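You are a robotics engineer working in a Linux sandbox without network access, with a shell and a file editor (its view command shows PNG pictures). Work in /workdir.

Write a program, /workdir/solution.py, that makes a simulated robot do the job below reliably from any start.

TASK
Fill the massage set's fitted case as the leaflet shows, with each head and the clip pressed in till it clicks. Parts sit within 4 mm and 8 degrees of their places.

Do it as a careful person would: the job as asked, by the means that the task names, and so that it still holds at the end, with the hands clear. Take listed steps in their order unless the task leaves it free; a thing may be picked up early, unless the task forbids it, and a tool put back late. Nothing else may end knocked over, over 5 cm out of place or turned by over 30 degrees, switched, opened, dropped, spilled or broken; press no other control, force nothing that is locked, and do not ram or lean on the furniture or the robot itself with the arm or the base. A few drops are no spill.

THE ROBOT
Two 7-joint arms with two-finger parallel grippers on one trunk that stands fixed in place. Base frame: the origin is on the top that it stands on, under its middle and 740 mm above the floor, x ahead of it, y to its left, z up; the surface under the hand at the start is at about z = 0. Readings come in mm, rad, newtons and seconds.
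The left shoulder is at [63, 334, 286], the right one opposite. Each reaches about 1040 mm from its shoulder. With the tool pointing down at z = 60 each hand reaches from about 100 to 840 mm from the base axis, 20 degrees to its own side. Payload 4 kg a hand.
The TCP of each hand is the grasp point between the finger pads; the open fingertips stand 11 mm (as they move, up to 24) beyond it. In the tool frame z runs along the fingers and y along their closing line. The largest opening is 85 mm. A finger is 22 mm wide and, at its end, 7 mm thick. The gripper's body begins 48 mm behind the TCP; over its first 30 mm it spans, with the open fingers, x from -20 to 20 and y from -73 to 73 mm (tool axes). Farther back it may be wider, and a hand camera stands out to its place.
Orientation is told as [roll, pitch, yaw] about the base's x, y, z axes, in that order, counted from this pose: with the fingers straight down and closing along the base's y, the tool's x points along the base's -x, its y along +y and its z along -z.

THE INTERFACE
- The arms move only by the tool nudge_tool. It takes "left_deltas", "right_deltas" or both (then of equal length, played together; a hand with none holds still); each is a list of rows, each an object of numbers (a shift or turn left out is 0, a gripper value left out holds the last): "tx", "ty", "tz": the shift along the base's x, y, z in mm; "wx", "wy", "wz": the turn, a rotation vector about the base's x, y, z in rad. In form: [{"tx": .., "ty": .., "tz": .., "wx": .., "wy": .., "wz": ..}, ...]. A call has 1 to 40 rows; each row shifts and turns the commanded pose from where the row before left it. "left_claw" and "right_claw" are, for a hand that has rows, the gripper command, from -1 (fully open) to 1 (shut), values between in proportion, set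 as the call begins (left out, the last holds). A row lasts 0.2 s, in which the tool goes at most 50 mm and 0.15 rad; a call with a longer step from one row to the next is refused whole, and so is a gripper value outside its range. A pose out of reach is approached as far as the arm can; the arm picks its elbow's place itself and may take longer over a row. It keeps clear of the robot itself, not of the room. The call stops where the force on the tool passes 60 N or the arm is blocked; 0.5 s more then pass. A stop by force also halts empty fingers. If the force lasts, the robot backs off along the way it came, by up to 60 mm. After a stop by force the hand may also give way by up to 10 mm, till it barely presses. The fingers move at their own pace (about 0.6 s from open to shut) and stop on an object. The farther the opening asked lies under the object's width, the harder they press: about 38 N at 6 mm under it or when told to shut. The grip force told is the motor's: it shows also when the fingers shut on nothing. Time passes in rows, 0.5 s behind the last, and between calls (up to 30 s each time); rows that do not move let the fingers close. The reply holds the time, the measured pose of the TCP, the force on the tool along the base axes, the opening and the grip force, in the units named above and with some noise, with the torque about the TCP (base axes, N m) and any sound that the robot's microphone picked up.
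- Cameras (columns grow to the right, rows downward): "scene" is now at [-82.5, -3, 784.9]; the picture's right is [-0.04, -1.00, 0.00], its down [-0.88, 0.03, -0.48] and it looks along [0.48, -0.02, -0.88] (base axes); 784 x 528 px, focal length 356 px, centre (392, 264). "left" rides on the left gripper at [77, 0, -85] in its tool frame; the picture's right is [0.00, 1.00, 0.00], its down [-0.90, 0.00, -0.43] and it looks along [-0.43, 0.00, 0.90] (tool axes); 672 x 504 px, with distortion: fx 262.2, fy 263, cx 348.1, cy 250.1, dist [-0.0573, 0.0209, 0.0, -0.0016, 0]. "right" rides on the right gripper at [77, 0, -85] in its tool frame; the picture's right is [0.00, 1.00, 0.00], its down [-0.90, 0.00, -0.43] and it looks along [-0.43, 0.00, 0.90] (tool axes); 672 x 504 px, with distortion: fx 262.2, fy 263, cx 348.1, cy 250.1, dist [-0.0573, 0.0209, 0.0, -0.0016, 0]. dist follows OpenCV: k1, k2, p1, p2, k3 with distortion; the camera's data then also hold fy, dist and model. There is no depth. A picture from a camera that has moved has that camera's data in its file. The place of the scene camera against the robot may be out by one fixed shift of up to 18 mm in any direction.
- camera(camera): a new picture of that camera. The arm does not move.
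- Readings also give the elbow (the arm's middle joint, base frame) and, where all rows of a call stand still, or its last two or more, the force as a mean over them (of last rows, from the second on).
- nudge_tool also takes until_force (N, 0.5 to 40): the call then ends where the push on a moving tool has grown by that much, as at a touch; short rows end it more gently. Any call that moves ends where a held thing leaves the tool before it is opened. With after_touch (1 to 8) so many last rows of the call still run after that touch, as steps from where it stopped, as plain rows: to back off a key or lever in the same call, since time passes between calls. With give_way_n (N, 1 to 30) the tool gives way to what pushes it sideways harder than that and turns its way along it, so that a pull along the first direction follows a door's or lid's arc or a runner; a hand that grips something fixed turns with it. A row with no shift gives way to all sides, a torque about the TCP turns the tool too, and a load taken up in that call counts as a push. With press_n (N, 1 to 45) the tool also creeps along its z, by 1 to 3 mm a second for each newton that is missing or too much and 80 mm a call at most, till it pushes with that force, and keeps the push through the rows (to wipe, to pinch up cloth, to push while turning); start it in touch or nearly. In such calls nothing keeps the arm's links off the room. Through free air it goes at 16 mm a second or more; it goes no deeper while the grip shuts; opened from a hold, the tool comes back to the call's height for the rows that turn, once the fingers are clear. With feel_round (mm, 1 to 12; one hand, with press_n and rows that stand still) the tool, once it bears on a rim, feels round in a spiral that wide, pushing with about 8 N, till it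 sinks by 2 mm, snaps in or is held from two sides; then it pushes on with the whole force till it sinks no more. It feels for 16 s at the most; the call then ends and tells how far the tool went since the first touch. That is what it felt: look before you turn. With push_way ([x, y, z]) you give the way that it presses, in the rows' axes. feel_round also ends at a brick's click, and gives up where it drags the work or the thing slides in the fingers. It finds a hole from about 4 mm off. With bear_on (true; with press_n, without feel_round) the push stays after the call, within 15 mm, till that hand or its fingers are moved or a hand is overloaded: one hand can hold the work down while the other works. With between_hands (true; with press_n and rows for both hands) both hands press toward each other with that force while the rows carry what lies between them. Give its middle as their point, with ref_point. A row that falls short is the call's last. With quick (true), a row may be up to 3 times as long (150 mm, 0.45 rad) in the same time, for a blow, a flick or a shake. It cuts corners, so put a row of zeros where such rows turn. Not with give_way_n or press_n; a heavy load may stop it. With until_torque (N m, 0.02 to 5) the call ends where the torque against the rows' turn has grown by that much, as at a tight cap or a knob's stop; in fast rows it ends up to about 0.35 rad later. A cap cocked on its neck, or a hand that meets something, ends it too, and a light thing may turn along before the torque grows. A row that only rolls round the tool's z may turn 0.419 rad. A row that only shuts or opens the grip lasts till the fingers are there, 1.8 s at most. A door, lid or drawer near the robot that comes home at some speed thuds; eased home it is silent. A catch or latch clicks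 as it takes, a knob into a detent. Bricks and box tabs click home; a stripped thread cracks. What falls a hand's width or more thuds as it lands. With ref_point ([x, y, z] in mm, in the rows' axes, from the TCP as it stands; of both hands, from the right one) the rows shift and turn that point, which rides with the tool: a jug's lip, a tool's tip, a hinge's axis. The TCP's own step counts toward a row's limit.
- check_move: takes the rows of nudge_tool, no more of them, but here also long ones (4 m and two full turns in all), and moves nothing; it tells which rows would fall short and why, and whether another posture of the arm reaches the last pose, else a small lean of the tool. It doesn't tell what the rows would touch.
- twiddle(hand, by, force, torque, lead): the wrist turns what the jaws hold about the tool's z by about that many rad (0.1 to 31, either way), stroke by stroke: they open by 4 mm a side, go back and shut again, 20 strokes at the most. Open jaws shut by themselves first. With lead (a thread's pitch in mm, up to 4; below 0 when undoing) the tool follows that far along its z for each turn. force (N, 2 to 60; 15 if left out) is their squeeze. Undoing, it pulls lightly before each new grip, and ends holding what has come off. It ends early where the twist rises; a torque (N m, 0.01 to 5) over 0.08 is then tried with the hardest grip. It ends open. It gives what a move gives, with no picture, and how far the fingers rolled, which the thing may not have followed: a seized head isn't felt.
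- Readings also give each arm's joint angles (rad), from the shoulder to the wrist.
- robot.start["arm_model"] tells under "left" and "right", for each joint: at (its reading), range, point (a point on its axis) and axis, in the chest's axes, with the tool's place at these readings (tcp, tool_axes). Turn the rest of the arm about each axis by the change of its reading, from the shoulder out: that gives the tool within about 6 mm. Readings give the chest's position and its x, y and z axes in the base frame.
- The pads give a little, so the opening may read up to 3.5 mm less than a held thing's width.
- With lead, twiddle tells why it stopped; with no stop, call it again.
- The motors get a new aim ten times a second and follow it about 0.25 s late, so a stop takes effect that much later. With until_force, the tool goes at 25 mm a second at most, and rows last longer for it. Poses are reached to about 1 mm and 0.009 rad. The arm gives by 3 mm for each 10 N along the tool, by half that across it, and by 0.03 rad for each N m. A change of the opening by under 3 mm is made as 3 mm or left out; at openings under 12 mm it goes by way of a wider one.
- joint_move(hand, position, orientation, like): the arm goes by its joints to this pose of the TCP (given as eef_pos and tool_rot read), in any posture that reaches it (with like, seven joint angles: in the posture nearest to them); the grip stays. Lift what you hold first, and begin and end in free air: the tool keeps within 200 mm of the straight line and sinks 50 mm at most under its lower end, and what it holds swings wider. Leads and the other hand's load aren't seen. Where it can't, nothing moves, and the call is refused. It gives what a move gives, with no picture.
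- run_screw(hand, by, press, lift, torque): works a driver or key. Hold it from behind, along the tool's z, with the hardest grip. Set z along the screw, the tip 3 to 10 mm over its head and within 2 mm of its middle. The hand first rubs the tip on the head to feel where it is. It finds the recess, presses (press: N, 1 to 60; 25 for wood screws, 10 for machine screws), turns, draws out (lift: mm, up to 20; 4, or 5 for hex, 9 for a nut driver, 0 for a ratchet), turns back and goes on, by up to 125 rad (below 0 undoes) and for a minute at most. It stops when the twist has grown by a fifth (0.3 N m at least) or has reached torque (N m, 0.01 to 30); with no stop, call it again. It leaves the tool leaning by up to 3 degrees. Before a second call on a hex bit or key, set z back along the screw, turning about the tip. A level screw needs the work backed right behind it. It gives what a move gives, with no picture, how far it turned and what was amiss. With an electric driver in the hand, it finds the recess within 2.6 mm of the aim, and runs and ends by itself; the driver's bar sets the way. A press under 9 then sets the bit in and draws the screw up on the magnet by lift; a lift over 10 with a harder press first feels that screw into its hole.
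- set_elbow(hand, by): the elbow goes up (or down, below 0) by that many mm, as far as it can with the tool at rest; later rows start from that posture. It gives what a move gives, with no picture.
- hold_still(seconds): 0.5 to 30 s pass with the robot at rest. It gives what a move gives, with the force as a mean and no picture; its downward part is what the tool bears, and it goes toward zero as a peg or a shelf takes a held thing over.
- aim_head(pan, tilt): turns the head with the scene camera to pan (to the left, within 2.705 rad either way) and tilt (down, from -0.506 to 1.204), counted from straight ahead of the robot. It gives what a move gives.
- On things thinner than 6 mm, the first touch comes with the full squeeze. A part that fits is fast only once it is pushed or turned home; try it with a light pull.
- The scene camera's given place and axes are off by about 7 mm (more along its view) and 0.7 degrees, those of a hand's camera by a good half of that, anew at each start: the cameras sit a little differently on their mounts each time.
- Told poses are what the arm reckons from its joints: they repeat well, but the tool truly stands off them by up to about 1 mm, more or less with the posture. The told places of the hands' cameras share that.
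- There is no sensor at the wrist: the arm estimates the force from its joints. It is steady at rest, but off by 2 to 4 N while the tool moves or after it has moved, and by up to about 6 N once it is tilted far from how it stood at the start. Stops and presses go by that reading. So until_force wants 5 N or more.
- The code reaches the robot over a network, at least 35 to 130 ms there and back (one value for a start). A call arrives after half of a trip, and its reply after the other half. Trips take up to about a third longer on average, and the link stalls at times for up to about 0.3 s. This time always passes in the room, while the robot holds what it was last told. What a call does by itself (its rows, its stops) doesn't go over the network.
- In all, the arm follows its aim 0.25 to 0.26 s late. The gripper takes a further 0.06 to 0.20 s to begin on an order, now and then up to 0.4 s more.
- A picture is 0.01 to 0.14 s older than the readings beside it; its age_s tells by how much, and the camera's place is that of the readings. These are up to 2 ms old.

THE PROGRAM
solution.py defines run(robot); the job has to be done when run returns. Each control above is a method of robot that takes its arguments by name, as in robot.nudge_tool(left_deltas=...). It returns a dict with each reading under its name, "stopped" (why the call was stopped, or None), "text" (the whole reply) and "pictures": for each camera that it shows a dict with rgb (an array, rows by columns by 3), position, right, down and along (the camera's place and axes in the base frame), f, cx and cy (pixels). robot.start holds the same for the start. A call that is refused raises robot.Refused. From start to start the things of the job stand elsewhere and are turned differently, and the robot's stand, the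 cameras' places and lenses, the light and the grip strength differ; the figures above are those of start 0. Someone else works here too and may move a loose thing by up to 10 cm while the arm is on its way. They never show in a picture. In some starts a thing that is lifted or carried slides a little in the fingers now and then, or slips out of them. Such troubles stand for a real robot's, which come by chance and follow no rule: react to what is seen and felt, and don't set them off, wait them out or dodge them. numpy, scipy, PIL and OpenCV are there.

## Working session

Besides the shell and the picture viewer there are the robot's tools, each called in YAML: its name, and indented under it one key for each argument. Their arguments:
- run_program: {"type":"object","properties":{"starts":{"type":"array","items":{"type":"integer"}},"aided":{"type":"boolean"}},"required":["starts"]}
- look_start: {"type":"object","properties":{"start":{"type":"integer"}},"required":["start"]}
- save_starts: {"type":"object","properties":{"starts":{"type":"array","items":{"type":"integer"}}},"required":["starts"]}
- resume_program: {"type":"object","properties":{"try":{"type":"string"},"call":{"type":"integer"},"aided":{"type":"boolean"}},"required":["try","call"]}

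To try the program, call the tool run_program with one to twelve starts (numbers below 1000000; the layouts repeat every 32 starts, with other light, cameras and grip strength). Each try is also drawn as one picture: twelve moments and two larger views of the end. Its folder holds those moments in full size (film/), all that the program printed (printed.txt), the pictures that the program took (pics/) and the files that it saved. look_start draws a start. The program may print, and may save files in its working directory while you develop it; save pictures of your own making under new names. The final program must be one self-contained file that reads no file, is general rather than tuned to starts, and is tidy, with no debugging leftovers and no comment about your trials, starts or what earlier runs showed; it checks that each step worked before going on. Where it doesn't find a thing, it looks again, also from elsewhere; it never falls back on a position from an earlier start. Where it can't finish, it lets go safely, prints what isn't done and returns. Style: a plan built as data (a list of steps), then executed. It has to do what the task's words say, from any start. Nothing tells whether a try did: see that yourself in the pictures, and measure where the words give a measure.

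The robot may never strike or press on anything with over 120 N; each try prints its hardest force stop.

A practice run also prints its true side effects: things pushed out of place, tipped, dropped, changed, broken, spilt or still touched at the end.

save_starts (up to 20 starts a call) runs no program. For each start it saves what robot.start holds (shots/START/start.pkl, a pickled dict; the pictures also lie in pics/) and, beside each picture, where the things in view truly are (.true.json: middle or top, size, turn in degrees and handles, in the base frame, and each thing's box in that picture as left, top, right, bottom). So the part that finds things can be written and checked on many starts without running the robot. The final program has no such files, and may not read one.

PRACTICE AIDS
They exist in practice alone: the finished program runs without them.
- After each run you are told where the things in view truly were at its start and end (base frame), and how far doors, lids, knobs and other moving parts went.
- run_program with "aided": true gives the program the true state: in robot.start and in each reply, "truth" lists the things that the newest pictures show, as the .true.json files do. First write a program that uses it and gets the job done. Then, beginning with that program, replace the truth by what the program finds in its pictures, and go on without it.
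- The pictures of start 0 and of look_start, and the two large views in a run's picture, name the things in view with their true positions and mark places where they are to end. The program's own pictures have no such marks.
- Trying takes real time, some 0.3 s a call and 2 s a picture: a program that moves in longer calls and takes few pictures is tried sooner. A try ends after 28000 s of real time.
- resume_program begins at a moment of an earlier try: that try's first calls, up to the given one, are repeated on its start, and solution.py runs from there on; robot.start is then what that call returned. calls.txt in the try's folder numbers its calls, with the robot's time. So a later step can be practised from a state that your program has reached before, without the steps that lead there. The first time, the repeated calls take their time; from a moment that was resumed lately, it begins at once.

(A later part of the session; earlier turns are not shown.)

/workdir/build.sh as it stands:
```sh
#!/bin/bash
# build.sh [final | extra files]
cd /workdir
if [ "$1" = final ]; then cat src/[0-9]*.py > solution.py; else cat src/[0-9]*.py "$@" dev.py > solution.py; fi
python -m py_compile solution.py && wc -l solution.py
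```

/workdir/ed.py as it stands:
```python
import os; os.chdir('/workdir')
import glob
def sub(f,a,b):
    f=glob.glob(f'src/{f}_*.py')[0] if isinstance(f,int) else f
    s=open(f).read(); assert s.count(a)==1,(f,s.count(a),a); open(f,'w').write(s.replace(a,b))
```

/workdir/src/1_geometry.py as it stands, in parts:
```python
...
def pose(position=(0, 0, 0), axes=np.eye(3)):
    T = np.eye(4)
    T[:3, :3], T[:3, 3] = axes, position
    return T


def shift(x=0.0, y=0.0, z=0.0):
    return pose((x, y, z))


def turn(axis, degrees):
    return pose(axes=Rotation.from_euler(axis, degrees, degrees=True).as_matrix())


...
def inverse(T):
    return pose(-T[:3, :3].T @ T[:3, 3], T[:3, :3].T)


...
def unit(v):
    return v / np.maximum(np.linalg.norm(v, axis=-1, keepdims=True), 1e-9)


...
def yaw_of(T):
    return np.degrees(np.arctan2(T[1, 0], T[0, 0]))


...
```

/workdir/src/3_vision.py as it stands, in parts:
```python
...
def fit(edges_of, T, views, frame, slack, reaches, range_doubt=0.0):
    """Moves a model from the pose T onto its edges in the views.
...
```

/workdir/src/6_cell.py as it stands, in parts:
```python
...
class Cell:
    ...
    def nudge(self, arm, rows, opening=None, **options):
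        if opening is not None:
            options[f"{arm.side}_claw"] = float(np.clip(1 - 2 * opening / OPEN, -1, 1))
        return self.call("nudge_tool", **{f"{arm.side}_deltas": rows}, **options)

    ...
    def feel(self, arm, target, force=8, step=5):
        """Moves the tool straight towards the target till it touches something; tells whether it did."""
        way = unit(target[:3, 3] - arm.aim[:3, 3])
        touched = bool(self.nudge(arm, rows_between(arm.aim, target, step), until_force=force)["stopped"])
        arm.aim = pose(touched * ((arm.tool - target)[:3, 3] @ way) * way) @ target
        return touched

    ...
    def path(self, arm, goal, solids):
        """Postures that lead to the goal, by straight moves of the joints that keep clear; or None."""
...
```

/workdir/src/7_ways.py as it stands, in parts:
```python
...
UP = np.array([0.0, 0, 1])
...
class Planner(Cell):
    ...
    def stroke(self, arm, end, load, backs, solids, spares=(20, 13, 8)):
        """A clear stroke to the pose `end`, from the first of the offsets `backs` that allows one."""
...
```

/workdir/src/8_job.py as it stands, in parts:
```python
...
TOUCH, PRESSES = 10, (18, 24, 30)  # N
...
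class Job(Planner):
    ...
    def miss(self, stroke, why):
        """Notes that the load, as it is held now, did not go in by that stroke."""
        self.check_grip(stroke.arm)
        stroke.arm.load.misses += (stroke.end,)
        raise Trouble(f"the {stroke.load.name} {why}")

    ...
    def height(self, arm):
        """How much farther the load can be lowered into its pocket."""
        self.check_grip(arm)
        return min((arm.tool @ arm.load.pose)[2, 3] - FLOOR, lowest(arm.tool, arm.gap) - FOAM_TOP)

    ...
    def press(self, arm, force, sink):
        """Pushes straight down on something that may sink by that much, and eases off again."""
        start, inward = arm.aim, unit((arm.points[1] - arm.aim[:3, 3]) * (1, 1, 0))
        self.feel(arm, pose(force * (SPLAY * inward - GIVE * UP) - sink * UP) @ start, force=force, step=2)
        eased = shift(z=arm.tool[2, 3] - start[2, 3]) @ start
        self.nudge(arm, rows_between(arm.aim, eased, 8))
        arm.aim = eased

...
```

```bash
cd /workdir && cat src/3_vision.py src/5_finding.py
```

```text
# ---------------------------------------------------------------------------- pictures

class View:
    """A picture with its camera, and the boxes that stand in its way."""

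    def __init__(self, picture, camera, fix, blockers):
        self.camera, self.blockers = camera, blockers
        self.told = camera_pose(picture)
        self.eye = self.told @ fix
        self.focus = np.array([picture["f"], picture.get("fy", picture["f"])], float)
        self.centre = np.array([picture["cx"], picture["cy"]], float)
        self.bend = np.array(picture.get("dist", np.zeros(5)), float)
        rgb = np.asarray(picture["rgb"], np.float32)
        some = rgb[::4, ::4].reshape(-1, 3) + 1
        some = some[some.mean(1) > 0.6 * np.percentile(some.mean(1), 80)]
        cast = np.median(some / some.mean(1, keepdims=True), 0) * np.median(some.mean(1))
        self.rgb = (rgb / cast).astype(np.float32)  # the table comes out near (1, 1, 1)
        self.grey = smooth(self.rgb.mean(2), 0.6)
        self.made = {}

    def project(self, points):
        local = (np.asarray(points, float) - self.eye[:3, 3]) @ self.eye[:3, :3]
        x, y = (np.clip(local[..., k] / np.maximum(local[..., 2], 1), -4, 4) for k in (0, 1))
        k1, k2, p1, p2, k3 = self.bend
        r2 = x * x + y * y
        radial = 1 + r2 * (k1 + r2 * (k2 + r2 * k3))
        return np.stack([x * radial + 2 * p1 * x * y + p2 * (r2 + 2 * x * x),
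                         y * radial + p1 * (r2 + 2 * y * y) + 2 * p2 * x * y], -1) * self.focus + self.centre

    def ground(self, pixels, level):
        """The points at that height that the pixels show."""
        flat = (np.asarray(pixels, float).reshape(-1, 1, 2) - self.centre) / self.focus
        flat = cv2.undistortPoints(flat, np.eye(3), self.bend).reshape(-1, 2)
        rays = np.c_[flat, np.ones(len(flat))] @ self.eye[:3, :3].T
        points = self.eye[:3, 3] + rays * ((level - self.eye[2, 3]) / np.minimum(rays[:, 2:], -1e-3))
        return points.reshape(np.shape(pixels)[:-1] + (3,))

    def scale(self, points):
        """Pixels for each mm at those points."""
        return self.focus[0] / np.maximum((points - self.eye[:3, 3]) @ self.eye[:3, 2], 1)

    def sees(self, points, others=(), grow=1.5):
        pixels = self.project(points)
        seen = ((pixels > 3) & (pixels < np.array(self.grey.shape[::-1]) - 4)).all(-1)
        for b in (*self.blockers, *others):
            seen[seen] = ~b.hides(self.eye[:3, 3], points[seen], grow)
        return seen

    def clear(self, others=()):
        """A picture that is 1 where nothing known stands in front of the table."""
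        height, width = self.grey.shape
        pixels = np.stack(np.meshgrid(np.arange(0, width, 4), np.arange(0, height, 4)), -1) + 1.5
        seen = self.sees(self.ground(pixels, 0), others, grow=3)
        return cv2.resize(seen.astype(np.float32), (width, height), interpolation=cv2.INTER_NEAREST)

    def cues(self, colour):
        """Pictures of which at least one falls at the edge of a thing of that colour."""
        if colour == DARK:
            return [-self.grey]
        if colour == METAL:
            return [self.grey, -self.grey]
        if ("cues", colour) not in self.made:
            rgb = smooth(self.rgb, 0.6)
            if colour == WHITE:  # it may be shaded, but it is always warmer than the foam
                cues = [self.grey, -self.grey, 1.5 * smooth(rgb[..., 0] - rgb[..., 2], 0.8)]
            else:
                pure = cv2.cvtColor(np.float32([[[colour, 1, 1]]]), cv2.COLOR_HSV2RGB)[0, 0]
                way = unit(pure - pure.mean())
                aside = np.cross(way, unit(np.ones(3))).astype(np.float32)
                cues = [np.maximum(rgb @ way - 1.2 * np.abs(rgb @ aside), 0) * 1.6]
            self.made["cues", colour] = cues
        return self.made["cues", colour]

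    def mask(self, colour):
        """From 0 to 1, how surely each pixel has that colour; with None, any that isn't the table's."""
        if ("mask", colour) not in self.made:
            hue, strength, value = cv2.split(cv2.cvtColor(smooth(self.rgb, 0.7), cv2.COLOR_RGB2HSV))
            if colour == WHITE:
                mask = np.clip((self.grey / self.backdrop(120) - 1.04) / 0.09, 0, 1) * (strength < 0.2)
            elif colour == DARK:
                mask = np.clip((0.82 - value / self.backdrop(220)) / 0.27, 0, 1) * (strength * value < 0.12)
            elif colour is None:
                mask = (self.mask(DARK) > 0.85) | ((strength > 0.3) & (value > 0.2))
            else:
                off = np.abs((hue - colour + 180) % 360 - 180)
                mask = (off < (11 if colour < 60 else 22)) & (strength > 0.3) & (strength * value > 0.07)
            self.made["mask", colour] = mask.astype(np.float32)
        return self.made["mask", colour]

    def backdrop(self, span):
        """The usual brightness within about that span of mm."""
        small = np.clip(self.grey[::4, ::4] * 120, 0, 255).astype(np.uint8)
        window = int(span * self.focus[0] / max(self.eye[2, 3] - 40, 120) / 8) * 2 + 1
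        usual = cv2.medianBlur(small, window).astype(np.float32) / 120
        return cv2.resize(np.maximum(usual, 0.5), self.grey.shape[::-1])


def smooth(image, sigma):
    return cv2.GaussianBlur(image, (0, 0), sigma)


def camera_pose(picture):
    axes = np.column_stack([picture[k] for k in ("right", "down", "along")])
    return pose(picture["position"], squared_up(axes))


def sample(image, pixels, how=cv2.INTER_LINEAR):
    if not np.size(pixels):
        return np.zeros(np.shape(pixels)[:-1], np.float32)
    grid = np.asarray(pixels, np.float32).reshape(len(pixels), -1, 2)
    return cv2.remap(image, grid, None, how, borderMode=cv2.BORDER_REPLICATE).reshape(np.shape(pixels)[:-1])


def steps_along(images, pixels, ways, reach):
    """Where one of the images falls most steeply along each way: the offset, and by how much."""
    offsets = np.arange(-reach - 1.5, reach + 1.6, 0.25)
    spots = pixels[:, None] + ways[:, None] * offsets[:, None]
    lines = np.array([sample(image, spots, cv2.INTER_CUBIC) for image in images])
    fall = (lines[..., :-8] - lines[..., 8:]).max(0)
    offsets = offsets[4:-4]
    best = (fall * (1 - 0.4 * (offsets / reach) ** 2))[:, 1:-1].argmax(1) + 1
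    rows = np.arange(len(best))
    for _ in range(2):
        best = np.clip(best + np.stack([fall[rows, best + k] for k in (-1, 0, 1)]).argmax(0) - 1,
                       1, len(offsets) - 2)
    a, b, c = (fall[rows, best + k] for k in (-1, 0, 1))
    return offsets[best] + 0.25 * np.clip(0.5 * (c - a) / np.maximum(2 * b - a - c, 1e-6), -1, 1), b


@dataclass
class Edges:
    """Points of a model's outline in one view, with how far outside them the true edge lies."""
    view: View
    points: np.ndarray
    ways: np.ndarray
    offsets: np.ndarray
    falls: np.ndarray

    def slopes(self, frame):
        """How the offsets shrink as the model shifts and turns in that frame."""
        here = self.view.project(self.points)
        push = np.stack([((self.view.project(self.points + 0.1 * axis) - here) * self.ways).sum(1) * 10
                         for axis in frame[:3, :3].T], 1)
        return np.c_[push, np.cross(carry(inverse(frame), self.points), push)]

    def weights(self, reach):
        sure = np.clip((self.falls - 0.03) / 0.08, 0, 1)
        return sure / (1 + (self.offsets / max(0.3 * reach, 0.5)) ** 2) ** 1.5

    def matched(self):
        return (self.falls > 0.045) & (np.abs(self.offsets) < np.maximum(1.3, 0.6 * self.view.scale(self.points)))


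def sheet_edges(border, normal, T, view, reach, others=()):
    """The edges of a light, flat sheet, given as points on its border and the ways inward."""
    points, inward, normal = carry(T, border[0]), border[1] @ T[:3, :3].T, T[:3, :3] @ normal
    seen = view.sees(points + 0.5 * normal, others, grow=3)
    points, inward = points[seen], inward[seen]
    pixels = view.project(points)
    edge = unit(view.project(points + 0.1 * np.cross(inward, normal)) - pixels)
    ways = np.c_[edge[:, 1], -edge[:, 0]]
    ways *= np.sign(((pixels - view.project(points + 0.1 * inward)) * ways).sum(1))[:, None]
    return Edges(view, points, ways, *steps_along([view.grey], pixels, ways, reach))


case_edges = partial(sheet_edges, FOAM_EDGES, (0, 0, 1))
leaflet_edges = partial(sheet_edges, LEAFLET_EDGES, -LEAN[:3, 0])


def hulls(part, T, view):
    """Each piece's outline in the picture: its corners there and in space."""
    for solid, colour in part.pieces:
        points = carry(T, solid)
        pixels = view.project(points)
        order = cv2.convexHull(pixels.astype(np.float32), returnPoints=False)[:, 0]
        yield pixels[order], points[order], colour


def part_edges(part, T, view, reach, others=(), darks=()):
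    """The part's outline, but for what the `others` hide and what is dark before the `darks`."""
    shapes = list(hulls(part, T, view))
    sides = [np.roll(pixels, -1, 0) - pixels for pixels, _, _ in shapes]
    normals = [unit(np.c_[side[:, 1], -side[:, 0]]) for side in sides]
    found = []
    for k, (pixels, corners, colour) in enumerate(shapes):
        if colour == PLAIN:
            continue
        run = np.r_[0, np.cumsum(np.linalg.norm(sides[k], axis=1) + 1e-9)]
        marks = np.arange(0.5, run[-1], max(2.0, run[-1] / 150))
        side = np.searchsorted(run, marks) - 1
        share = ((marks - run[side]) / np.diff(run)[side])[:, None]
        points = corners[side] * (1 - share) + np.roll(corners, -1, 0)[side] * share
        spots, ways = view.project(points), normals[k][side]
        free = view.sees(points, others)
        if colour == DARK:
            free &= view.sees(10 * points - 9 * view.eye[:3, 3], darks)
        for j, (other, _, _) in enumerate(shapes):
            if j != k:
                free &= (((spots + 1.5 * ways)[:, None] - other) * normals[j]).sum(2).max(1) > 0.3
        found.append((points[free], ways[free], *steps_along(view.cues(colour), spots[free], ways[free], reach)))
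    return Edges(view, *map(np.concatenate, zip(*found)))


@dataclass
class Fit:
    pose: np.ndarray
    share: float  # of the outline in sight that lies on an edge
    count: int  # of such points

    def good(self, share=0.6, count=25):
        return self.share >= share and self.count >= count


def fit(edges_of, T, views, frame, slack, reaches, range_doubt=0.0):
    """Moves a model from the pose T onto its edges in the views.

    It may shift (mm) and turn (degrees) by about `slack` along and about the axes of `frame`.
    Later views may stand off against the first by the arms' small errors, and the model's
    apparent size tells its distance from a camera to no better than `range_doubt` mm.
    """
    doubts = [np.diag(np.r_[slack[:3], np.radians(slack[3:])] ** 2)]
    for k, view in enumerate(views):
        ray = unit(carry(inverse(frame), view.eye[:3, 3]))
        doubts.append((0.9 if k else 0.02) ** 2 * np.eye(3) + range_doubt ** 2 * np.outer(ray, ray))
    stiffness = np.linalg.inv(block_diag(*doubts))
    moved = np.zeros(len(stiffness))

    def measure(reach):
        for view, off in zip(views, moved[6:].reshape(-1, 3)):
            yield edges_of(frame @ pose(off) @ twist(moved[:6]) @ inverse(frame) @ T, view, reach)

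    for reach in reaches:
        normal, pull = stiffness, -stiffness @ moved
        for k, edges in enumerate(measure(reach)):
            slopes = np.zeros((len(edges.points), len(moved)))
            slopes[:, :6] = edges.slopes(frame @ pose(moved[:3]))
            slopes[:, 3 * k + 6:3 * k + 9] = slopes[:, :3]
            weighted = slopes.T * edges.weights(reach)
            normal, pull = normal + weighted @ slopes, pull + weighted @ edges.offsets
        moved += np.linalg.solve(normal, pull)
    matched = np.concatenate([edges.matched() for edges in measure(2.5)])
    return Fit(frame @ twist(moved[:6]) @ inverse(frame) @ T, matched.sum() / max(len(matched), 1), matched.sum())


FROM_AFAR = (12, 10, 8, 6, 4, 3, 2, 2)  # how many pixels away an edge is looked for, round by round
ON_A_SURFACE = np.array([20, 20, 0.3, 0.1, 0.1, 20])
SEEN_ASKEW = np.array([20, 20, 10, 1, 1, 20])  # by a camera whose pose is not known well


def fit_case(case, views, others=(), reaches=(7, 5, 3, 2, 2), slack=ON_A_SURFACE):
    return fit(partial(case_edges, others=others), case, views, case, slack, reaches)


def fit_part(part, T, views, others=(), darks=(), reaches=(7, 5, 3, 2, 2), slack=ON_A_SURFACE, frame=None):
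    frame = pose(carry(T, part.middle)) if frame is None else frame
    edges_of = partial(part_edges, part, others=others, darks=darks)
    return fit(edges_of, T, views, frame, slack, reaches, range_doubt=2.5)


# ---------------------------------------------------------------------------- finding things

PITCH = 4
XS, YS = np.arange(-100, 860, PITCH), np.arange(-860, 900, PITCH)  # a grid over the table


def lay_out(view, images, level, xs=XS, ys=YS):
    """The view's images as seen from straight above, on a grid at that level."""
    pixels = view.project(np.stack(np.meshgrid(xs, ys, [level], indexing="ij"), -1)[:, :, 0])
    return [sample(image, pixels) for image in images]


@lru_cache(None)
def case_pattern(yaw):
    """The case from above, on the grid: light foam within a dark rim and around dark pockets."""
    pattern, inside = np.zeros((2, 232, 232), np.float32)
    def draw(image, corners, value):
        fine = corners @ turn("z", yaw)[:2, :2].T * 2 / PITCH + 116.5
        cv2.fillPoly(image, [np.round(16 * fine[:, ::-1]).astype(np.int32)], value, shift=4)
    draw(inside, rectangle(0, 0, 382, 232), 1)
    draw(pattern, FOAM, 1)
    for pocket in POCKETS:
        draw(pattern, pocket, 0)
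    pattern = inside * (pattern - smooth(pattern, 8) / np.maximum(smooth(inside, 8), 1e-3))
    return cv2.resize(pattern, (116, 116), interpolation=cv2.INTER_AREA)


def find_case(view, others=(), near=None):
    """The case's fit in the view: anywhere, or turned much like the pose `near` and close to it."""
    light, seen = lay_out(view, [np.log(view.grey + 0.05), view.clear(others)], FOAM_TOP)
    light = seen * np.clip(light - smooth(light * seen, 4) / (smooth(seen, 4) + 1e-3), -0.25, 0.25)
    yaws, within = range(0, 360, 3), 1
    if near is not None:
        yaws = round(yaw_of(near) / 3) * 3 + np.arange(-3, 4, 3)
        within = np.hypot(XS[:, None] - near[0, 3], YS - near[1, 3]) < 50
    guesses = []
    for yaw in yaws:
        score = cv2.filter2D(light, -1, case_pattern(yaw % 360), borderType=cv2.BORDER_CONSTANT) * within
        i, j = np.unravel_index(score.argmax(), score.shape)
        guesses.append((score[i, j], XS[i], YS[j], yaw))
    _, x, y, yaw = max(guesses)
    return fit_case(shift(x, y) @ turn("z", yaw), [view], others, slack=SEEN_ASKEW)


def calibrate(case, views):
    """The case's pose, and how each camera truly sits against its told pose, from the case's edges."""
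    cameras = sorted({view.camera for view in views})
    slack = [[30, 30, 0.05, 2e-4, 2e-4, 0.1]]
    slack += [[20 if camera == "scene" else 6] * 3 + [0.012] * 3 for camera in cameras]
    slack += [[0.6] * 3 + [0.0015] * 3] * len(views)
    stiffness = 1 / np.ravel(slack) ** 2
    moved = np.zeros((len(slack), 6))
    for _ in range(3):
        normal, pull = np.diag(stiffness), -stiffness * moved.ravel()
        here = case @ twist(moved[0])
        for k, view in enumerate(views):
            blocks = [1 + cameras.index(view.camera), 1 + len(cameras) + k]
            view.eye = view.told @ twist(moved[blocks].sum(0))
            seen = fit_case(here, [view], slack=SEEN_ASKEW) if moved.any() else find_case(view, near=here)
            if seen.good():
                edges = case_edges(seen.pose, view, 2)
                slopes = np.zeros((len(edges.points), len(slack), 6))
                slopes[:, 0], slopes[:, blocks] = edges.slopes(here), -edges.slopes(view.eye)[:, None]
                offsets = edges.offsets + slopes[:, 0] @ untwist(inverse(here) @ seen.pose)
                slopes = slopes.reshape(len(offsets), -1)
                weighted = slopes.T * edges.weights(2) * 4
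                normal, pull = normal + weighted @ slopes, pull + weighted @ offsets
        moved += np.linalg.solve(normal, pull).reshape(-1, 6)
    fixes = {camera: twist(moved[1 + k]) for k, camera in enumerate(cameras)}
    for view in views:
        view.eye = view.told @ fixes[view.camera]
    return levelled(case @ twist(moved[0])), fixes


def find_leaflets(views):
    """The poses of the leaflets that stand at the back of the table."""
    feet = np.array(list(product(range(400, 660, 10), range(-1200, 520, 10), (-4, 0, 4))), float)
    turns = Rotation.from_euler("z", feet[:, 2], degrees=True).as_matrix().transpose(0, 2, 1)
    border, inward = (v[np.arange(len(v)) // 4 % 2 == 0] for v in LEAFLET_EDGES)
    inner, outer = ((border + s * inward) @ turns + (feet * (1, 1, 0))[:, None] for s in (7, -7))
    score = np.zeros(len(feet))
    for view in views:
        light = np.log(cv2.dilate(view.grey, np.ones((3, 3))) + 0.05)
        near, far = view.project(inner), view.project(outer)
        clear = view.clear()
        score += (np.clip(sample(light, near) - sample(light, far), -0.15, 0.15)
                  * sample(clear, near) * sample(clear, far)).sum(1)
    found = []
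    for _ in range(2):
        x, y, yaw = feet[score.argmax()]
        T = shift(x, y) @ turn("z", yaw)
        found.append(fit(leaflet_edges, T, views, T, ON_A_SURFACE * (1, 1, 1, 1, 1, 0.2), (9, 7, 5, 3, 3)))
        score[np.abs(feet[:, 1] - y) < 430] = -np.inf
    return [leaflet.pose for k, leaflet in enumerate(found) if k == 0 or leaflet.good(0.4, 15)]


def find_walls(views, others):
    """The x of the back wall and the y of the left one, from the dark seams at their feet."""
    depth, weight = np.zeros((2, 2, len(XS), len(YS)))
    for view in views:
        light, seen = lay_out(view, [np.log(view.grey + 0.05), view.clear(others)], 0)
        seen = cv2.erode(seen, np.ones((9, 9)))
        for axis in (0, 1):
            beside = np.minimum(np.roll(light, 4, axis), np.roll(light, -4, axis))
            depth[axis] += seen * np.clip(beside - light, -0.05, 0.15)
            weight[axis] += seen
    back = np.sum(depth[0], 1) / (np.sum(weight[0], 1) + 150)
    x = XS[np.argmax(back * (XS > 600))]
    rows = XS < x
    left = np.sum(depth[1][rows], 0) / (np.sum(weight[1][rows], 0) + 60)
    return x, YS[np.argmax(left * (YS > 400))]


def showing(points, colour):
    """The corners of that portion of a piece that shows its colour: white is bright only on top."""
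    return points[points[:, 2] > points[:, 2].max() - 2] if colour == WHITE else points


def stencils(part, T, eye, spot, pitch, half):
    """For each of the part's colours, weights that are high on its image and low just around it.

    The image is the one cast from the eye onto a level grid, centred on the spot.
    """
    def draw(points, shade):
        cast = eye + (points - eye) * (spot[2] - eye[2]) / np.minimum(points[:, 2:] - eye[2], -1)
        cells = np.round(16 * ((cast - spot)[:, 1::-1] / pitch + half)).astype(np.int32)
        cv2.fillConvexPoly(paint, cv2.convexHull(cells), shade, shift=4)

    paint = np.zeros((2 * half + 1,) * 2, np.uint8)
    solids = [(carry(T, solid), colour) for solid, colour in part.pieces]
    for points, colour in sorted(solids, key=lambda s: -np.linalg.norm(s[0].mean(0) - eye)):
        if colour not in part.colours or colour == WHITE:
            draw(points, 1)
        if colour in part.colours:
            draw(showing(points, colour), part.colours.index(colour) + 2)
    ring = (cv2.dilate(paint, np.ones((5, 5))) > 0) & (paint == 0)
    rim = cv2.erode(paint, np.ones((5, 5))) == 0
    inside = [(paint == k + 2) * (1 + 2 * rim) for k in range(len(part.colours))]
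    return [(own / (own.sum() + 2) - ring / (ring.sum() + 1)).astype(np.float32) for own in inside]


class Search:
    """Looks for parts in a set of views, past the things that are known already."""

    def __init__(self, views, others):
        self.views, self.others = views, others
        self.clear = [view.clear(others) for view in views]

    def agreed(self, colour, level):
        """On the grid: which share of the views that see a cell show the colour there, and their number."""
        shown, seen = np.sum([lay_out(view, [view.mask(colour) * clear, clear], level)
                              for view, clear in zip(self.views, self.clear)], 0)
        return shown / np.maximum(seen, 0.7), seen

    def find(self, part, rests, level=0.0, measure=None, where=lambda spot: True):
        """The part's likeliest pose, lying at that level in one of those ways, as (worth, pose); or None."""
        usual = part.resting((0, 0), 0, rests[0], level)
        solid, colour = part.pieces[0]
        share = self.agreed(colour, showing(carry(usual, solid), colour)[:, 2].mean())[0]
        share = smooth(share, part.size / 4 / PITCH) - 0.7 * smooth(share, part.size * 0.8 / PITCH)
        peaks = np.argwhere((share > 0.12) & (share == cv2.dilate(share, np.ones((11, 11)))))
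        guesses, tried = [], []
        for i, j in sorted(peaks, key=lambda cell: -share[tuple(cell)]):
            spot = np.array([XS[i], YS[j], carry(usual, part.middle)[2]])
            if len(tried) < 12 and where(spot) and all(np.linalg.norm(spot - other) > 25 for other in tried):
                tried.append(spot)
                guesses += self.match(part, rests, spot, level)
        best = None
        for score, T, views in sorted(guesses, key=lambda guess: -guess[0])[:5]:
            found = (measure or partial(fit_part, others=self.others))(part, T, views, reaches=FROM_AFAR)
            DEBUG.append((score, found))
            if score * found.share > (best[0] if best else 0.25) and found.good(0.4, 20):
                best = score * found.share, found.pose
        return best

    def match(self, part, rests, spot, level):
        """The best (score, pose, views) for each way of resting near that spot."""
        pitch = part.size / 18
        half, reach = 30, 12
        ticks = pitch * np.arange(-half - reach, half + reach + 1)
        patches = []
        for view, clear in zip(self.views, self.clear):
            seen, *masks = lay_out(view, [clear, *map(view.mask, part.colours)], spot[2],
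                                   spot[0] + ticks, spot[1] + ticks)
            ray = view.eye[:3, 3] - spot
            worth = seen[half:-half, half:-half].mean() ** 2 * min(view.focus[0] * ray[2] / (ray @ ray), 0.8)
            if worth > 0.04:
                patches.append((worth, view, [(mask - 0.5) * seen for mask in masks], seen))
        patches = sorted(patches, key=lambda patch: -patch[0])[:4]
        best = []
        for rest in rests if patches else ():
            guesses = []
            for yaw in range(0, 360, 12):
                T = part.resting(spot, yaw, rest, level)
                score, total = 0, 0
                for worth, view, masks, seen in patches:
                    for mask, stencil in zip(masks, stencils(part, T, view.eye[:3, 3], spot, pitch, half)):
                        score += worth * cv2.matchTemplate(mask, stencil, cv2.TM_CCORR)
                        total += worth * (0.1 + 0.45 * np.sum(np.abs(stencil) * seen[reach:-reach, reach:-reach]))
                i, j = np.unravel_index(score.argmax(), score.shape)
                guesses.append((score[i, j] / total, shift((i - reach) * pitch, (j - reach) * pitch) @ T))
            best.append((*max(guesses, key=lambda guess: guess[0]), [patch[1] for patch in patches]))
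        return best

    def clutter(self):
        """Boxes around whatever else the views agree to stand on the table."""
        boxes = []
        for level, top in ((12, 32), (40, 62), (65, 90)):
            share, seen = self.agreed(None, level)
            there = cv2.morphologyEx(np.uint8((share > 0.75) & (seen > 1.5)), cv2.MORPH_CLOSE, np.ones((5, 5)))
            cells = np.argwhere(there)
            points = np.c_[XS[cells[:, 0]], YS[cells[:, 1]], np.full(len(cells), 12)]
            for b in (*self.others, *STAND):
                there[tuple(cells[b.distance(points) < 14].T)] = 0
            for outline in cv2.findContours(there, cv2.RETR_EXTERNAL, cv2.CHAIN_APPROX_SIMPLE)[0]:
                (i, j), sides, yaw = cv2.minAreaRect(np.ascontiguousarray(outline[:, 0, ::-1]))
                if min(sides) * PITCH > 8:
                    frame = shift(XS[0] + i * PITCH, YS[0] + j * PITCH, top / 2) @ turn("z", yaw)
                    boxes.append(Box(frame, np.r_[np.array(sides) * PITCH / 2 + 4, top / 2]))
        return boxes


def sight(view, points, others):
    """How well the view shows each point on the table, from 0 to 1."""
    rays = view.eye[:3, 3] - points
    sharpness = view.focus[0] * rays[:, 2] ** 2 / np.linalg.norm(rays, axis=1) ** 3
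    return view.sees(points, others, grow=5) * np.minimum(sharpness / 0.5, 1)


DEBUG = []
```

```bash
cd /workdir && cp -r src tmp/src_ctx4 && cat > tmp/e1.py <<'EOF'
import sys; sys.path.insert(0,'/workdir')
from ed import sub
sub(8,'''TOUCH, PRESSES = 10, (18, 24, 30)  # N
GIVE, SPLAY = 0.57, 0.13  # mm for each N of push by which the arm gives way upward and outward
SEATED, ENTERED = 3, 9  # the heights over its seat up to which a part counts as right down, and as past the rim
''','''TOUCH, TAMP, PRESSES = 10, 18, (24, 30, 36)  # N
GIVE, SPLAY = 1.1, 0.24  # the most that the arm gives way upward (mm for each N), and the share of it outward
SEATED, ENTERED = 2.5, 9  # the heights over its seat up to which a part counts as right down, and as past the rim
''')
sub(8,'self.press(stroke.arm, PRESSES[0], sink=8)','self.press(stroke.arm, TAMP, sink=8)')
sub(8,'''        self.feel(arm, pose(force * (SPLAY * inward - GIVE * UP) - sink * UP) @ start, force=force, step=2)
''','''        self.feel(arm, pose(force * GIVE * (SPLAY * inward - UP) - sink * UP) @ start, force=force, step=2)
''')
sub(8,'''        for k, force in enumerate(PRESSES):
            if self.clicked:
                break
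            if k:
                self.feel(arm, shift(z=3) @ arm.aim)
            self.press(arm, force, sink=max(self.height(arm), 2))
        if not self.clicked:
            self.miss(stroke, "does not click")
''','''        for force in PRESSES:
            self.press(arm, force, sink=max(self.height(arm), 2))
            if self.clicked:
                return
            self.feel(arm, shift(z=3) @ arm.aim)
        self.miss(stroke, "does not click")
''')
sub(8,'''            self.nudge(arm, [{}] * 2, press_n=TOUCH, feel_round=4, push_way=[0, 0, -1])
            arm.aim = arm.tool
''','''            start = arm.aim
            self.nudge(arm, [{}] * 2, press_n=TOUCH, feel_round=4, push_way=[0, 0, -1])
            arm.aim, way = arm.tool, (arm.tool - start)[:3, 3]
            if np.hypot(*way[:2]) > 2.5 and self.height(arm) < ENTERED and allowed == ENTERED:
                self.feel(arm, pose(np.r_[1.5 * unit(way[:2]), way[2]]) @ start)  # or it would lean in its hole
''')
sub(3,'''    return fit(edges_of, T, views, frame, slack, reaches, range_doubt=2.5)
''','''    found = fit(edges_of, T, views, frame, slack, reaches, range_doubt=2.5)
    if not part.turns:  # a round part's turn about its own axis doesn't show
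        found.pose = found.pose @ turn("z", -yaw_of(inverse(T) @ found.pose))
    return found
''')
sub(2,'tops=[(-60, 48, 48), (-32.5, -66, 48)]','tops=[(-60, 48, 48), (45, 48, 48), (-32.5, -66, 48)]')
EOF
python tmp/e1.py && ./build.sh && python brief.py 016 -v | head -90; cat tmp/f.py
```

```text
1978 solution.py
016_start3 stock []
   gun[36: L0 L0 b15.2 Lt h-0.5 Rt h-0.2
   clip[72: L0 touch <the clip is not where it was> FIND[81 found [-0.3  0.6  1.2] tilt90 z0.0 L1 x R1 b13.0 p18 snap p24
   ball[132: R0 x L1 b18.9 snap p18
   flat[168: R0 x L0 b18.3 snap p18
   bullet[202: L0 x R1 b18.1 snap p18
   fork[241: L0 x R0 b17.8 snap p18
   cushion[278: R0 x L0 b28.6 round[-0.2,0.3,-10.0] snap p18
   wedge[316: R0 x L1 b17.9 snap p18
   dome[352: L9 x R0 b28.9 round[-2.4,-4.6,-10.4] p18 p24 p30 <the dome does not click> R1 b27.1 round[-0.6,1.4,-11.4] snap p18
   battery[410: L0 L0 b27.3 round[-2.1,-0.1,-14.7] Rt h-0.3 Rt h-0.2
   charger[443: L15 L15 b27.6 round[-1.5,3.2,-14.5] Lt h-0.2
   bottle[470: L0 L0 b12.8 Lt h-0.3 <The case is filled.>
   FINAL OK worst 1.6 unseen 0
   calls 501 clock 992.8 real 1177 cpu 167
016_start5 stock []
   gun[36: R0 R0 b24.3 round[-0.4,-0.1,-8.9] Rt h0.1 Rt h0.2
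   clip[71: L0 x R0 b27.6 round[-0.1,-0.2,-12.8] p18 p24 snap p30
   ball[116: R0 x L0 b28.5 round[-4.8,-2.6,-10.2] p18 p24 p30 <the ball does not click> L1 b27.9 round[-1.0,0.2,-10.9] snap p18
   flat[173: R0 x L0 b17.3 snap p18
   bullet[209: L15 <the bullet is not where it was> FIND[218 found [-0.2 -1.4  0.7] tilt90 z-5.0 L1 x R1 b28.6 round[-0.3,-0.9,-10.2] snap p18
   fork[277: L0 x R0 b27.9 round[-0.3,-0.6,-7.1] snap p18
   cushion[315: R0 x L0 b26.7 round[-0.4,0.2,-5.5] snap p18
   wedge[352: L0 x R0 b20.0 snap p18
   dome[391: L0 x R0 b17.8 snap p18
   battery[428: L0 L0 b11.9 Rt h-0.1 Rt h-0.1
   charger[461: R0 R0 b28.7 round[1.5,-2.1,-15.5] Rt h0.1
   bottle[488: R0 R0 b28.1 round[-0.9,-0.6,-14.7] Rt h0.2 <The case is filled.>
   FINAL OK worst 2.8 unseen 0
   calls 518 clock 988.8 real 1185 cpu 158
016_start6 stock []
   gun[35: L15 L15 slip? [-0.4 -0.2 -0.3 -0.1 1.5 0.7] err [0.2 2.1 0.6] tilt 2/0 b14.5 Lt h0.3 Rt h-0.4
   clip[70: R0 x L1 b13.2 snap p18
   ball[107: R15 x L0 b18.4 snap p18
   flat[143: R0 x slip? [ 8.3  0.1  6.9 -1.9 -61.1 -0.9] err [ 0.2 -0.3 -0.9] tilt 100/99 x <there is no free way for the right arm> x L1 b17.9 snap p18
   bullet[181: R15 x L1 b18.8 snap p18
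   fork[216: R0 x L1 b14.8 snap p18
   cushion[251: R0 x L1 b18.4 snap p18
   wedge[288: R0 x refused L0 b17.2 snap p18
   dome[325: L0 x R2 b17.9 snap p18
   battery[362: L0 L0 b14.0 Rt h-0.2 Rt h-0.2
   charger[397: R0 R0 b27.8 round[0.0,-4.4,0.2] Rt h-0.5
   bottle[425: L0 <the bottle has moved> L0 L0 L0 b26.7 round[-2.9,1.5,0.1] Lt h-0.4 <The case is filled.>
   FINAL OK worst 2.9 unseen 0
   calls 466 clock 951.6 real 1167 cpu 175
016_start7 stock []
   gun[34: R0 R0 b12.7 Lt h0.0 Lt h-0.2
   clip[71: R0 x L1 b13.7 p18 snap p24
   ball[112: L15 x R0 b27.6 round[0.1,0.6,-10.5] p18 p24 snap p30
   flat[157: R0 x L1 b18.1 snap p18
   bullet[196: L0 x R1 b18.2 snap p18
   fork[234: R0 x L1 slip? [ 0. 0. -0. -0. -0. 0.] err [-0.  0.2 1.7] tilt 0/0 b28.1 round[-0.2,0.2,-5.4] snap p18
   cushion[273: R21 x L1 b18.0 snap p18
   wedge[311: R0 x refused L0 b16.6 snap p18
   dome[351: R15 R15 touch L15 x R0 b18.1 snap p18
   battery[406: L0 L0 b27.4 round[-3.3,-0.5,-0.4] Lt h0.2 Lt h0.1
   charger[440: R15 R15 b27.7 round[-2.9,-1.7,-15.3] Lt h0.4
   bottle[469: R0 R0 b28.2 round[-0.5,-1.2,-15.1] Rt h-0.1 <The case is filled.>
   FINAL OK worst 2.2 unseen 0
   calls 500 clock 993.3 real 1176 cpu 168
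016_start8 stock []
   gun[37: L30 L30 touch R0 R0 b24.3 round[-0.3,-1.9,-10.8] Lt h-0.3 Rt h0.0
   clip[93: R0 R0 touch L0 x R1 b12.7 p18 p24 p30 <the clip does not click> R1 b13.1 p18 p24 p30 <the clip does not click> R2 touch R0 R0 b13.2 p18 p24 p30 <the clip does not click> R1 b13.8 p18 p24 p30 <the clip does not click> R2 touch R0 R0 b13.4 p18 p24 p30 <the clip does not click> R1 b13.4 p18 p24 p30 <the clip does not click> R2 touch R0 R0 b13.4 p18 p24 p30 <the clip does not click> R1 b13.6 p18 p24 p30 <the clip does not click> R2 touch R0 R0 b13.3 p18 p24 snap p30
   ball[360: R30 <the ball is not where it was> FIND[370 found [-0.2  0.1  0.3] tilt78 z-9.0 R30 x L1 b27.5 round[-0.4,-0.5,-10.6] snap p18
   flat[421: R0 x L1 b18.1 snap p18
   bullet[455: R0 x refused L2 b17.7 snap p18
   fork[492: L15 L15 touch R0 x L1 b18.2 snap p18
   cushion[547: R0 <the cushion is not where it was> FIND[554 found [1.3 0.8 1.3] tilt90 z-2.0 R6 x L0 slip? [ 0.3 1.1 -0.2 -0.4 -0.4 -0. ] err [-1.2 0.6 0.8] tilt 1/0 b28.5 round[-0.7,0.5,-10.6] snap p18
   wedge[609: R15 x L1 b15.0 snap p18
   dome[649: R15 x L1 b15.2 snap p18
   battery[688: L0 L0 b12.3 Rt h0.0 Rt h0.0
   charger[723: R0 R0 b28.4 round[-4.0,-2.1,-15.3] Rt h-0.2
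   bottle[751: L0 L0 <the bottle has moved> L0 L0 slip? [-0.7 0.2 -0. -0.3 -0.1 0. ] err [ 1.1 2. -0.1] tilt 0/0 b12.2 Rt h-0.2 <The case is filled.>
   FINAL OK worst 2.6 unseen 0
   calls 790 clock 1582.8 real 1469 cpu 191
import pickle,sys,numpy as np
np.set_printoptions(precision=2,suppress=True,linewidth=220)
f,side,a,b=sys.argv[1],sys.argv[2],int(sys.argv[3]),int(sys.argv[4]); nm=sys.argv[5] if len(sys.argv)>5 else None
for n,name,kw,r in pickle.load(open(f'runs/{f}/log.pkl','rb')):
    if a<=n<=b:
        t=[x for x in r.get('truth') or [] if nm and nm in x['name']]
        s=f"{n} {name[:6]} "
        if f'{side}_eef_pos' in r: s+=f"{r[side+'_eef_pos']} rot {np.degrees(r[side+'_tool_rot']).round(1)} F {r[side+'_force']} M {r[side+'_moment']} gap {r[side+'_finger_gap']}"
        if t and name=='camera': s+=f" TRUE {t[0]['centre']} tilt {t[0]['tilt']} z {t[0].get('foot_top_z')}"
        print(s)
```

run_program:
  starts: [1,2,4,8,9,10,14,17]
  aided: true

```text
start 1: the program ran to its end; ended at 1062 s after 521 calls; force stops 0; side effects: none; picture: runs/017_start1/film.png
truly, at the start (base frame, mm): fitted case middle [370.0, 70.0, 15.0], turned -90.0 degrees; display massage gun middle [566.0, 426.0, 24.0], turned 125.0 degrees; battery pack middle [347.0, 408.0, 18.0], turned 177.0 degrees; charger middle [195.0, -405.0, 32.0], turned -170.0 degrees; oil bottle middle [587.0, -310.0, 38.0], turned -146.0 degrees; ball head middle [427.0, -271.0, 16.0], turned -74.0 degrees; flat head middle [286.0, -222.0, 15.0], turned -42.0 degrees; bullet head middle [463.0, -180.0, 12.0], turned -36.0 degrees; fork head middle [323.0, -397.0, 10.0], turned -124.0 degrees; cushion head middle [500.0, -352.0, 18.0], turned -54.0 degrees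; wedge head middle [98.0, -146.0, 11.0], turned 48.0 degrees; dome head middle [156.0, -4.0, 14.0], turned -116.0 degrees; holding clip middle [115.0, 160.0, 10.0], turned -109.0 degrees; leaflet middle [649.0, 18.0, 133.0], turned -90.0 degrees; bulb cage middle [365.0, -475.0, 38.0], turned -90.0 degrees; bulb cage middle [365.0, -565.0, 38.0], turned -90.0 degrees
truly, at the end (base frame, mm): fitted case middle [370.0, 70.0, 15.0], turned -90.0 degrees; display massage gun middle [344.0, 149.0, 36.0], turned -90.0 degrees; battery pack middle [322.0, 28.0, 30.0], turned 90.0 degrees; charger middle [291.0, -56.0, 44.0], turned -90.0 degrees; oil bottle middle [366.0, -54.0, 50.0], turned -101.0 degrees; ball head middle [452.0, 223.0, 45.0], turned -92.0 degrees; flat head middle [452.0, 172.0, 38.0], turned -144.0 degrees; bullet head middle [452.0, 122.0, 46.0], turned -180.0 degrees; fork head middle [452.0, 70.0, 45.0], turned 90.0 degrees; cushion head middle [452.0, 19.0, 41.0], turned -180.0 degrees; wedge head middle [452.0, -32.0, 45.0], turned 90.0 degrees; dome head middle [452.0, -83.0, 38.0], turned 167.0 degrees; holding clip middle [325.0, 182.0, 39.0], turned 90.0 degrees; leaflet middle [649.0, 18.0, 133.0], turned -90.0 degrees; bulb cage middle [365.0, -475.0, 38.0], turned -90.0 degrees
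The case is filled.
calls 521 clock 1060.9 real 1335 cpu 167

start 2: the program did not end by itself; ended at 87 s after 34 calls; force stops 0; side effects: none; picture: runs/017_start2/film.png
truly, at the start (base frame, mm): fitted case middle [346.0, 140.0, 15.0], turned -90.0 degrees; display massage gun middle [236.0, 477.0, 24.0], turned 166.0 degrees; battery pack middle [394.0, 445.0, 18.0], turned 85.0 degrees; charger middle [348.0, -231.0, 32.0], turned 161.0 degrees; oil bottle middle [170.0, -349.0, 38.0], turned -13.0 degrees; ball head middle [403.0, -348.0, 16.0], turned -118.0 degrees; flat head middle [123.0, -76.0, 15.0], turned -53.0 degrees; bullet head middle [548.0, -201.0, 12.0], turned -7.0 degrees; fork head middle [453.0, -199.0, 10.0], turned -147.0 degrees; cushion head middle [52.0, -125.0, 18.0], turned 98.0 degrees; wedge head middle [186.0, -203.0, 11.0], turned 122.0 degrees; dome head middle [156.0, 8.0, 14.0], turned -110.0 degrees; holding clip middle [32.0, 187.0, 10.0], turned 161.0 degrees; leaflet middle [581.0, 78.0, 133.0], turned -92.0 degrees; bulb cage middle [315.0, -425.0, 38.0], turned -90.0 degrees
truly, at the end (base frame, mm): fitted case middle [346.0, 140.0, 15.0], turned -90.0 degrees; display massage gun middle [236.0, 477.0, 24.0], turned 166.0 degrees; battery pack middle [394.0, 445.0, 18.0], turned 85.0 degrees; charger middle [348.0, -231.0, 32.0], turned 161.0 degrees; oil bottle middle [170.0, -349.0, 38.0], turned -13.0 degrees; ball head middle [403.0, -348.0, 16.0], turned -118.0 degrees; flat head middle [123.0, -76.0, 15.0], turned -53.0 degrees; bullet head middle [548.0, -201.0, 12.0], turned -7.0 degrees; fork head middle [453.0, -199.0, 10.0], turned -147.0 degrees; cushion head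 middle [52.0, -125.0, 18.0], turned 98.0 degrees; wedge head middle [186.0, -203.0, 11.0], turned 122.0 degrees; dome head middle [156.0, 8.0, 14.0], turned -110.0 degrees; holding clip middle [32.0, 187.0, 10.0], turned 161.0 degrees; bulb cage middle [315.0, -425.0, 38.0], turned -90.0 degrees; bulb cage middle [315.0, -515.0, 38.0], turned -90.0 degrees; bulb cage middle [415.0, -570.0, 38.0], turned -90.0 degrees

start 4: the program ran to its end; ended at 924 s after 459 calls; force stops 0; side effects: none; picture: runs/017_start4/film.png
truly, at the start (base frame, mm): fitted case middle [389.0, 209.0, 15.0], turned -90.0 degrees; display massage gun middle [153.0, 612.0, 24.0], turned 133.0 degrees; battery pack middle [470.0, 505.0, 18.0], turned 19.0 degrees; charger middle [427.0, -120.0, 32.0], turned 3.0 degrees; oil bottle middle [672.0, -167.0, 38.0], turned -164.0 degrees; ball head middle [276.0, -139.0, 16.0], turned 101.0 degrees; flat head middle [585.0, -81.0, 15.0], turned -155.0 degrees; bullet head middle [352.0, -66.0, 12.0], turned -2.0 degrees; fork head middle [207.0, 48.0, 10.0], turned -30.0 degrees; cushion head middle [519.0, -248.0, 18.0], turned 152.0 degrees; wedge head middle [133.0, -44.0, 11.0], turned -135.0 degrees; dome head middle [267.0, -57.0, 14.0], turned 103.0 degrees; holding clip middle [164.0, 264.0, 10.0], turned -76.0 degrees; leaflet middle [633.0, 222.0, 133.0], turned -88.0 degrees; bulb cage middle [365.0, -375.0, 38.0], turned -90.0 degrees; pink shade middle [265.0, -375.0, 9.0], turned -90.0 degrees
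truly, at the end (base frame, mm): fitted case middle [389.0, 209.0, 15.0], turned -90.0 degrees; display massage gun middle [360.0, 288.0, 36.0], turned -89.0 degrees; battery pack middle [340.0, 166.0, 30.0], turned -90.0 degrees; charger middle [311.0, 83.0, 44.0], turned 89.0 degrees; oil bottle middle [383.0, 84.0, 50.0], turned -134.0 degrees; ball head middle [471.0, 362.0, 45.0], turned -86.0 degrees; flat head middle [471.0, 310.0, 38.0], turned 174.0 degrees; bullet head middle [471.0, 259.0, 46.0], turned -178.0 degrees; fork head middle [471.0, 208.0, 45.0], turned 90.0 degrees; cushion head middle [471.0, 158.0, 41.0], turned -179.0 degrees; wedge head middle [471.0, 107.0, 45.0], turned 90.0 degrees; dome head middle [471.0, 56.0, 38.0], turned 179.0 degrees; holding clip middle [344.0, 321.0, 39.0], turned 91.0 degrees; leaflet middle [633.0, 222.0, 133.0], turned -88.0 degrees
The case is filled.
calls 459 clock 922.5 real 1264 cpu 149

start 8: the program ran to its end; ended at 1141 s after 554 calls; force stops 0; side effects: none; picture: runs/017_start8/film.png
truly, at the start (base frame, mm): fitted case middle [324.0, 207.0, 15.0], turned -91.0 degrees; display massage gun middle [72.0, 481.0, 24.0], turned 177.0 degrees; battery pack middle [426.0, 593.0, 18.0], turned 26.0 degrees; charger middle [115.0, -4.0, 32.0], turned 108.0 degrees; oil bottle middle [234.0, -140.0, 38.0], turned 117.0 degrees; ball head middle [69.0, -227.0, 16.0], turned 84.0 degrees; flat head middle [351.0, -149.0, 15.0], turned 15.0 degrees; bullet head middle [423.0, -150.0, 12.0], turned 63.0 degrees; fork head middle [596.0, 36.0, 10.0], turned -62.0 degrees; cushion head middle [514.0, -150.0, 18.0], turned -135.0 degrees; wedge head middle [356.0, -236.0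, 11.0], turned -93.0 degrees; dome head middle [503.0, 26.0, 14.0], turned -77.0 degrees; holding clip middle [73.0, 205.0, 10.0], turned 27.0 degrees; leaflet middle [574.0, 304.0, 133.0], turned -85.0 degrees; bulb cage middle [315.0, -325.0, 38.0], turned -90.0 degrees; pink shade middle [215.0, -325.0, 9.0], turned -90.0 degrees
truly, at the end (base frame, mm): fitted case middle [324.0, 207.0, 15.0], turned -91.0 degrees; display massage gun middle [297.0, 286.0, 36.0], turned -91.0 degrees; battery pack middle [275.0, 166.0, 30.0], turned -91.0 degrees; charger middle [245.0, 84.0, 44.0], turned 89.0 degrees; oil bottle middle [318.0, 81.0, 50.0], turned 127.0 degrees; ball head middle [409.0, 358.0, 45.0], turned 135.0 degrees; flat head middle [408.0, 306.0, 38.0], turned -179.0 degrees; bullet head middle [407.0, 255.0, 46.0], turned 178.0 degrees; fork head middle [406.0, 205.0, 45.0], turned 90.0 degrees; cushion head middle [405.0, 154.0, 41.0], turned 179.0 degrees; wedge head middle [404.0, 103.0, 45.0], turned 88.0 degrees; dome head middle [403.0, 52.0, 38.0], turned -175.0 degrees; holding clip middle [281.0, 319.0, 39.0], turned 89.0 degrees; leaflet middle [574.0, 304.0, 133.0], turned -85.0 degrees; bulb cage middle [315.0, -325.0, 38.0], turned -90.0 degrees; pink shade middle [215.0, -325.0, 9.0], turned -90.0 degrees
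The case is filled.
calls 554 clock 1139.5 real 1364 cpu 169

start 9: the simulator could not run this start; take another

start 10: the simulator could not run this start; take another

start 14: the simulator could not run this start; take another

start 17: the program ran to its end; ended at 1181 s after 551 calls; force stops 0; side effects: none; picture: runs/017_start17/film.png
truly, at the start (base frame, mm): fitted case middle [278.0, 122.0, 15.0], turned 180.0 degrees; display massage gun middle [247.0, 460.0, 24.0], turned 23.0 degrees; battery pack middle [538.0, 391.0, 18.0], turned -34.0 degrees; charger middle [430.0, -280.0, 32.0], turned 42.0 degrees; oil bottle middle [117.0, -145.0, 38.0], turned -163.0 degrees; ball head middle [424.0, -79.0, 16.0], turned 49.0 degrees; flat head middle [553.0, -225.0, 15.0], turned 13.0 degrees; bullet head middle [351.0, -366.0, 12.0], turned -166.0 degrees; fork head middle [481.0, -411.0, 10.0], turned -30.0 degrees; cushion head middle [502.0, -318.0, 18.0], turned 120.0 degrees; wedge head middle [307.0, -140.0, 11.0], turned 98.0 degrees; dome head middle [426.0, -182.0, 14.0], turned 90.0 degrees; holding clip middle [422.0, 345.0, 10.0], turned -105.0 degrees; leaflet middle [615.0, 48.0, 133.0], turned -94.0 degrees; bulb cage middle [365.0, -475.0, 38.0], turned -90.0 degrees; bulb cage middle [365.0, -565.0, 38.0], turned -90.0 degrees
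truly, at the end (base frame, mm): fitted case middle [278.0, 122.0, 15.0], turned 180.0 degrees; display massage gun middle [356.0, 149.0, 36.0], turned 180.0 degrees; battery pack middle [237.0, 172.0, 30.0], turned 179.0 degrees; charger middle [152.0, 199.0, 44.0], turned 180.0 degrees; oil bottle middle [154.0, 127.0, 50.0], turned 175.0 degrees; ball head middle [430.0, 39.0, 45.0], turned 0.0 degrees; flat head middle [380.0, 39.0, 38.0], turned 180.0 degrees; bullet head middle [329.0, 40.0, 46.0], turned -90.0 degrees; fork head middle [277.0, 40.0, 45.0], turned -1.0 degrees; cushion head middle [227.0, 40.0, 41.0], turned 90.0 degrees; wedge head middle [175.0, 40.0, 45.0], turned 180.0 degrees; dome head middle [124.0, 41.0, 38.0], turned -84.0 degrees; holding clip middle [390.0, 166.0, 39.0], turned 180.0 degrees; leaflet middle [615.0, 48.0, 133.0], turned -94.0 degrees
The case is filled.
calls 551 clock 1180.4 real 1376 cpu 176
```

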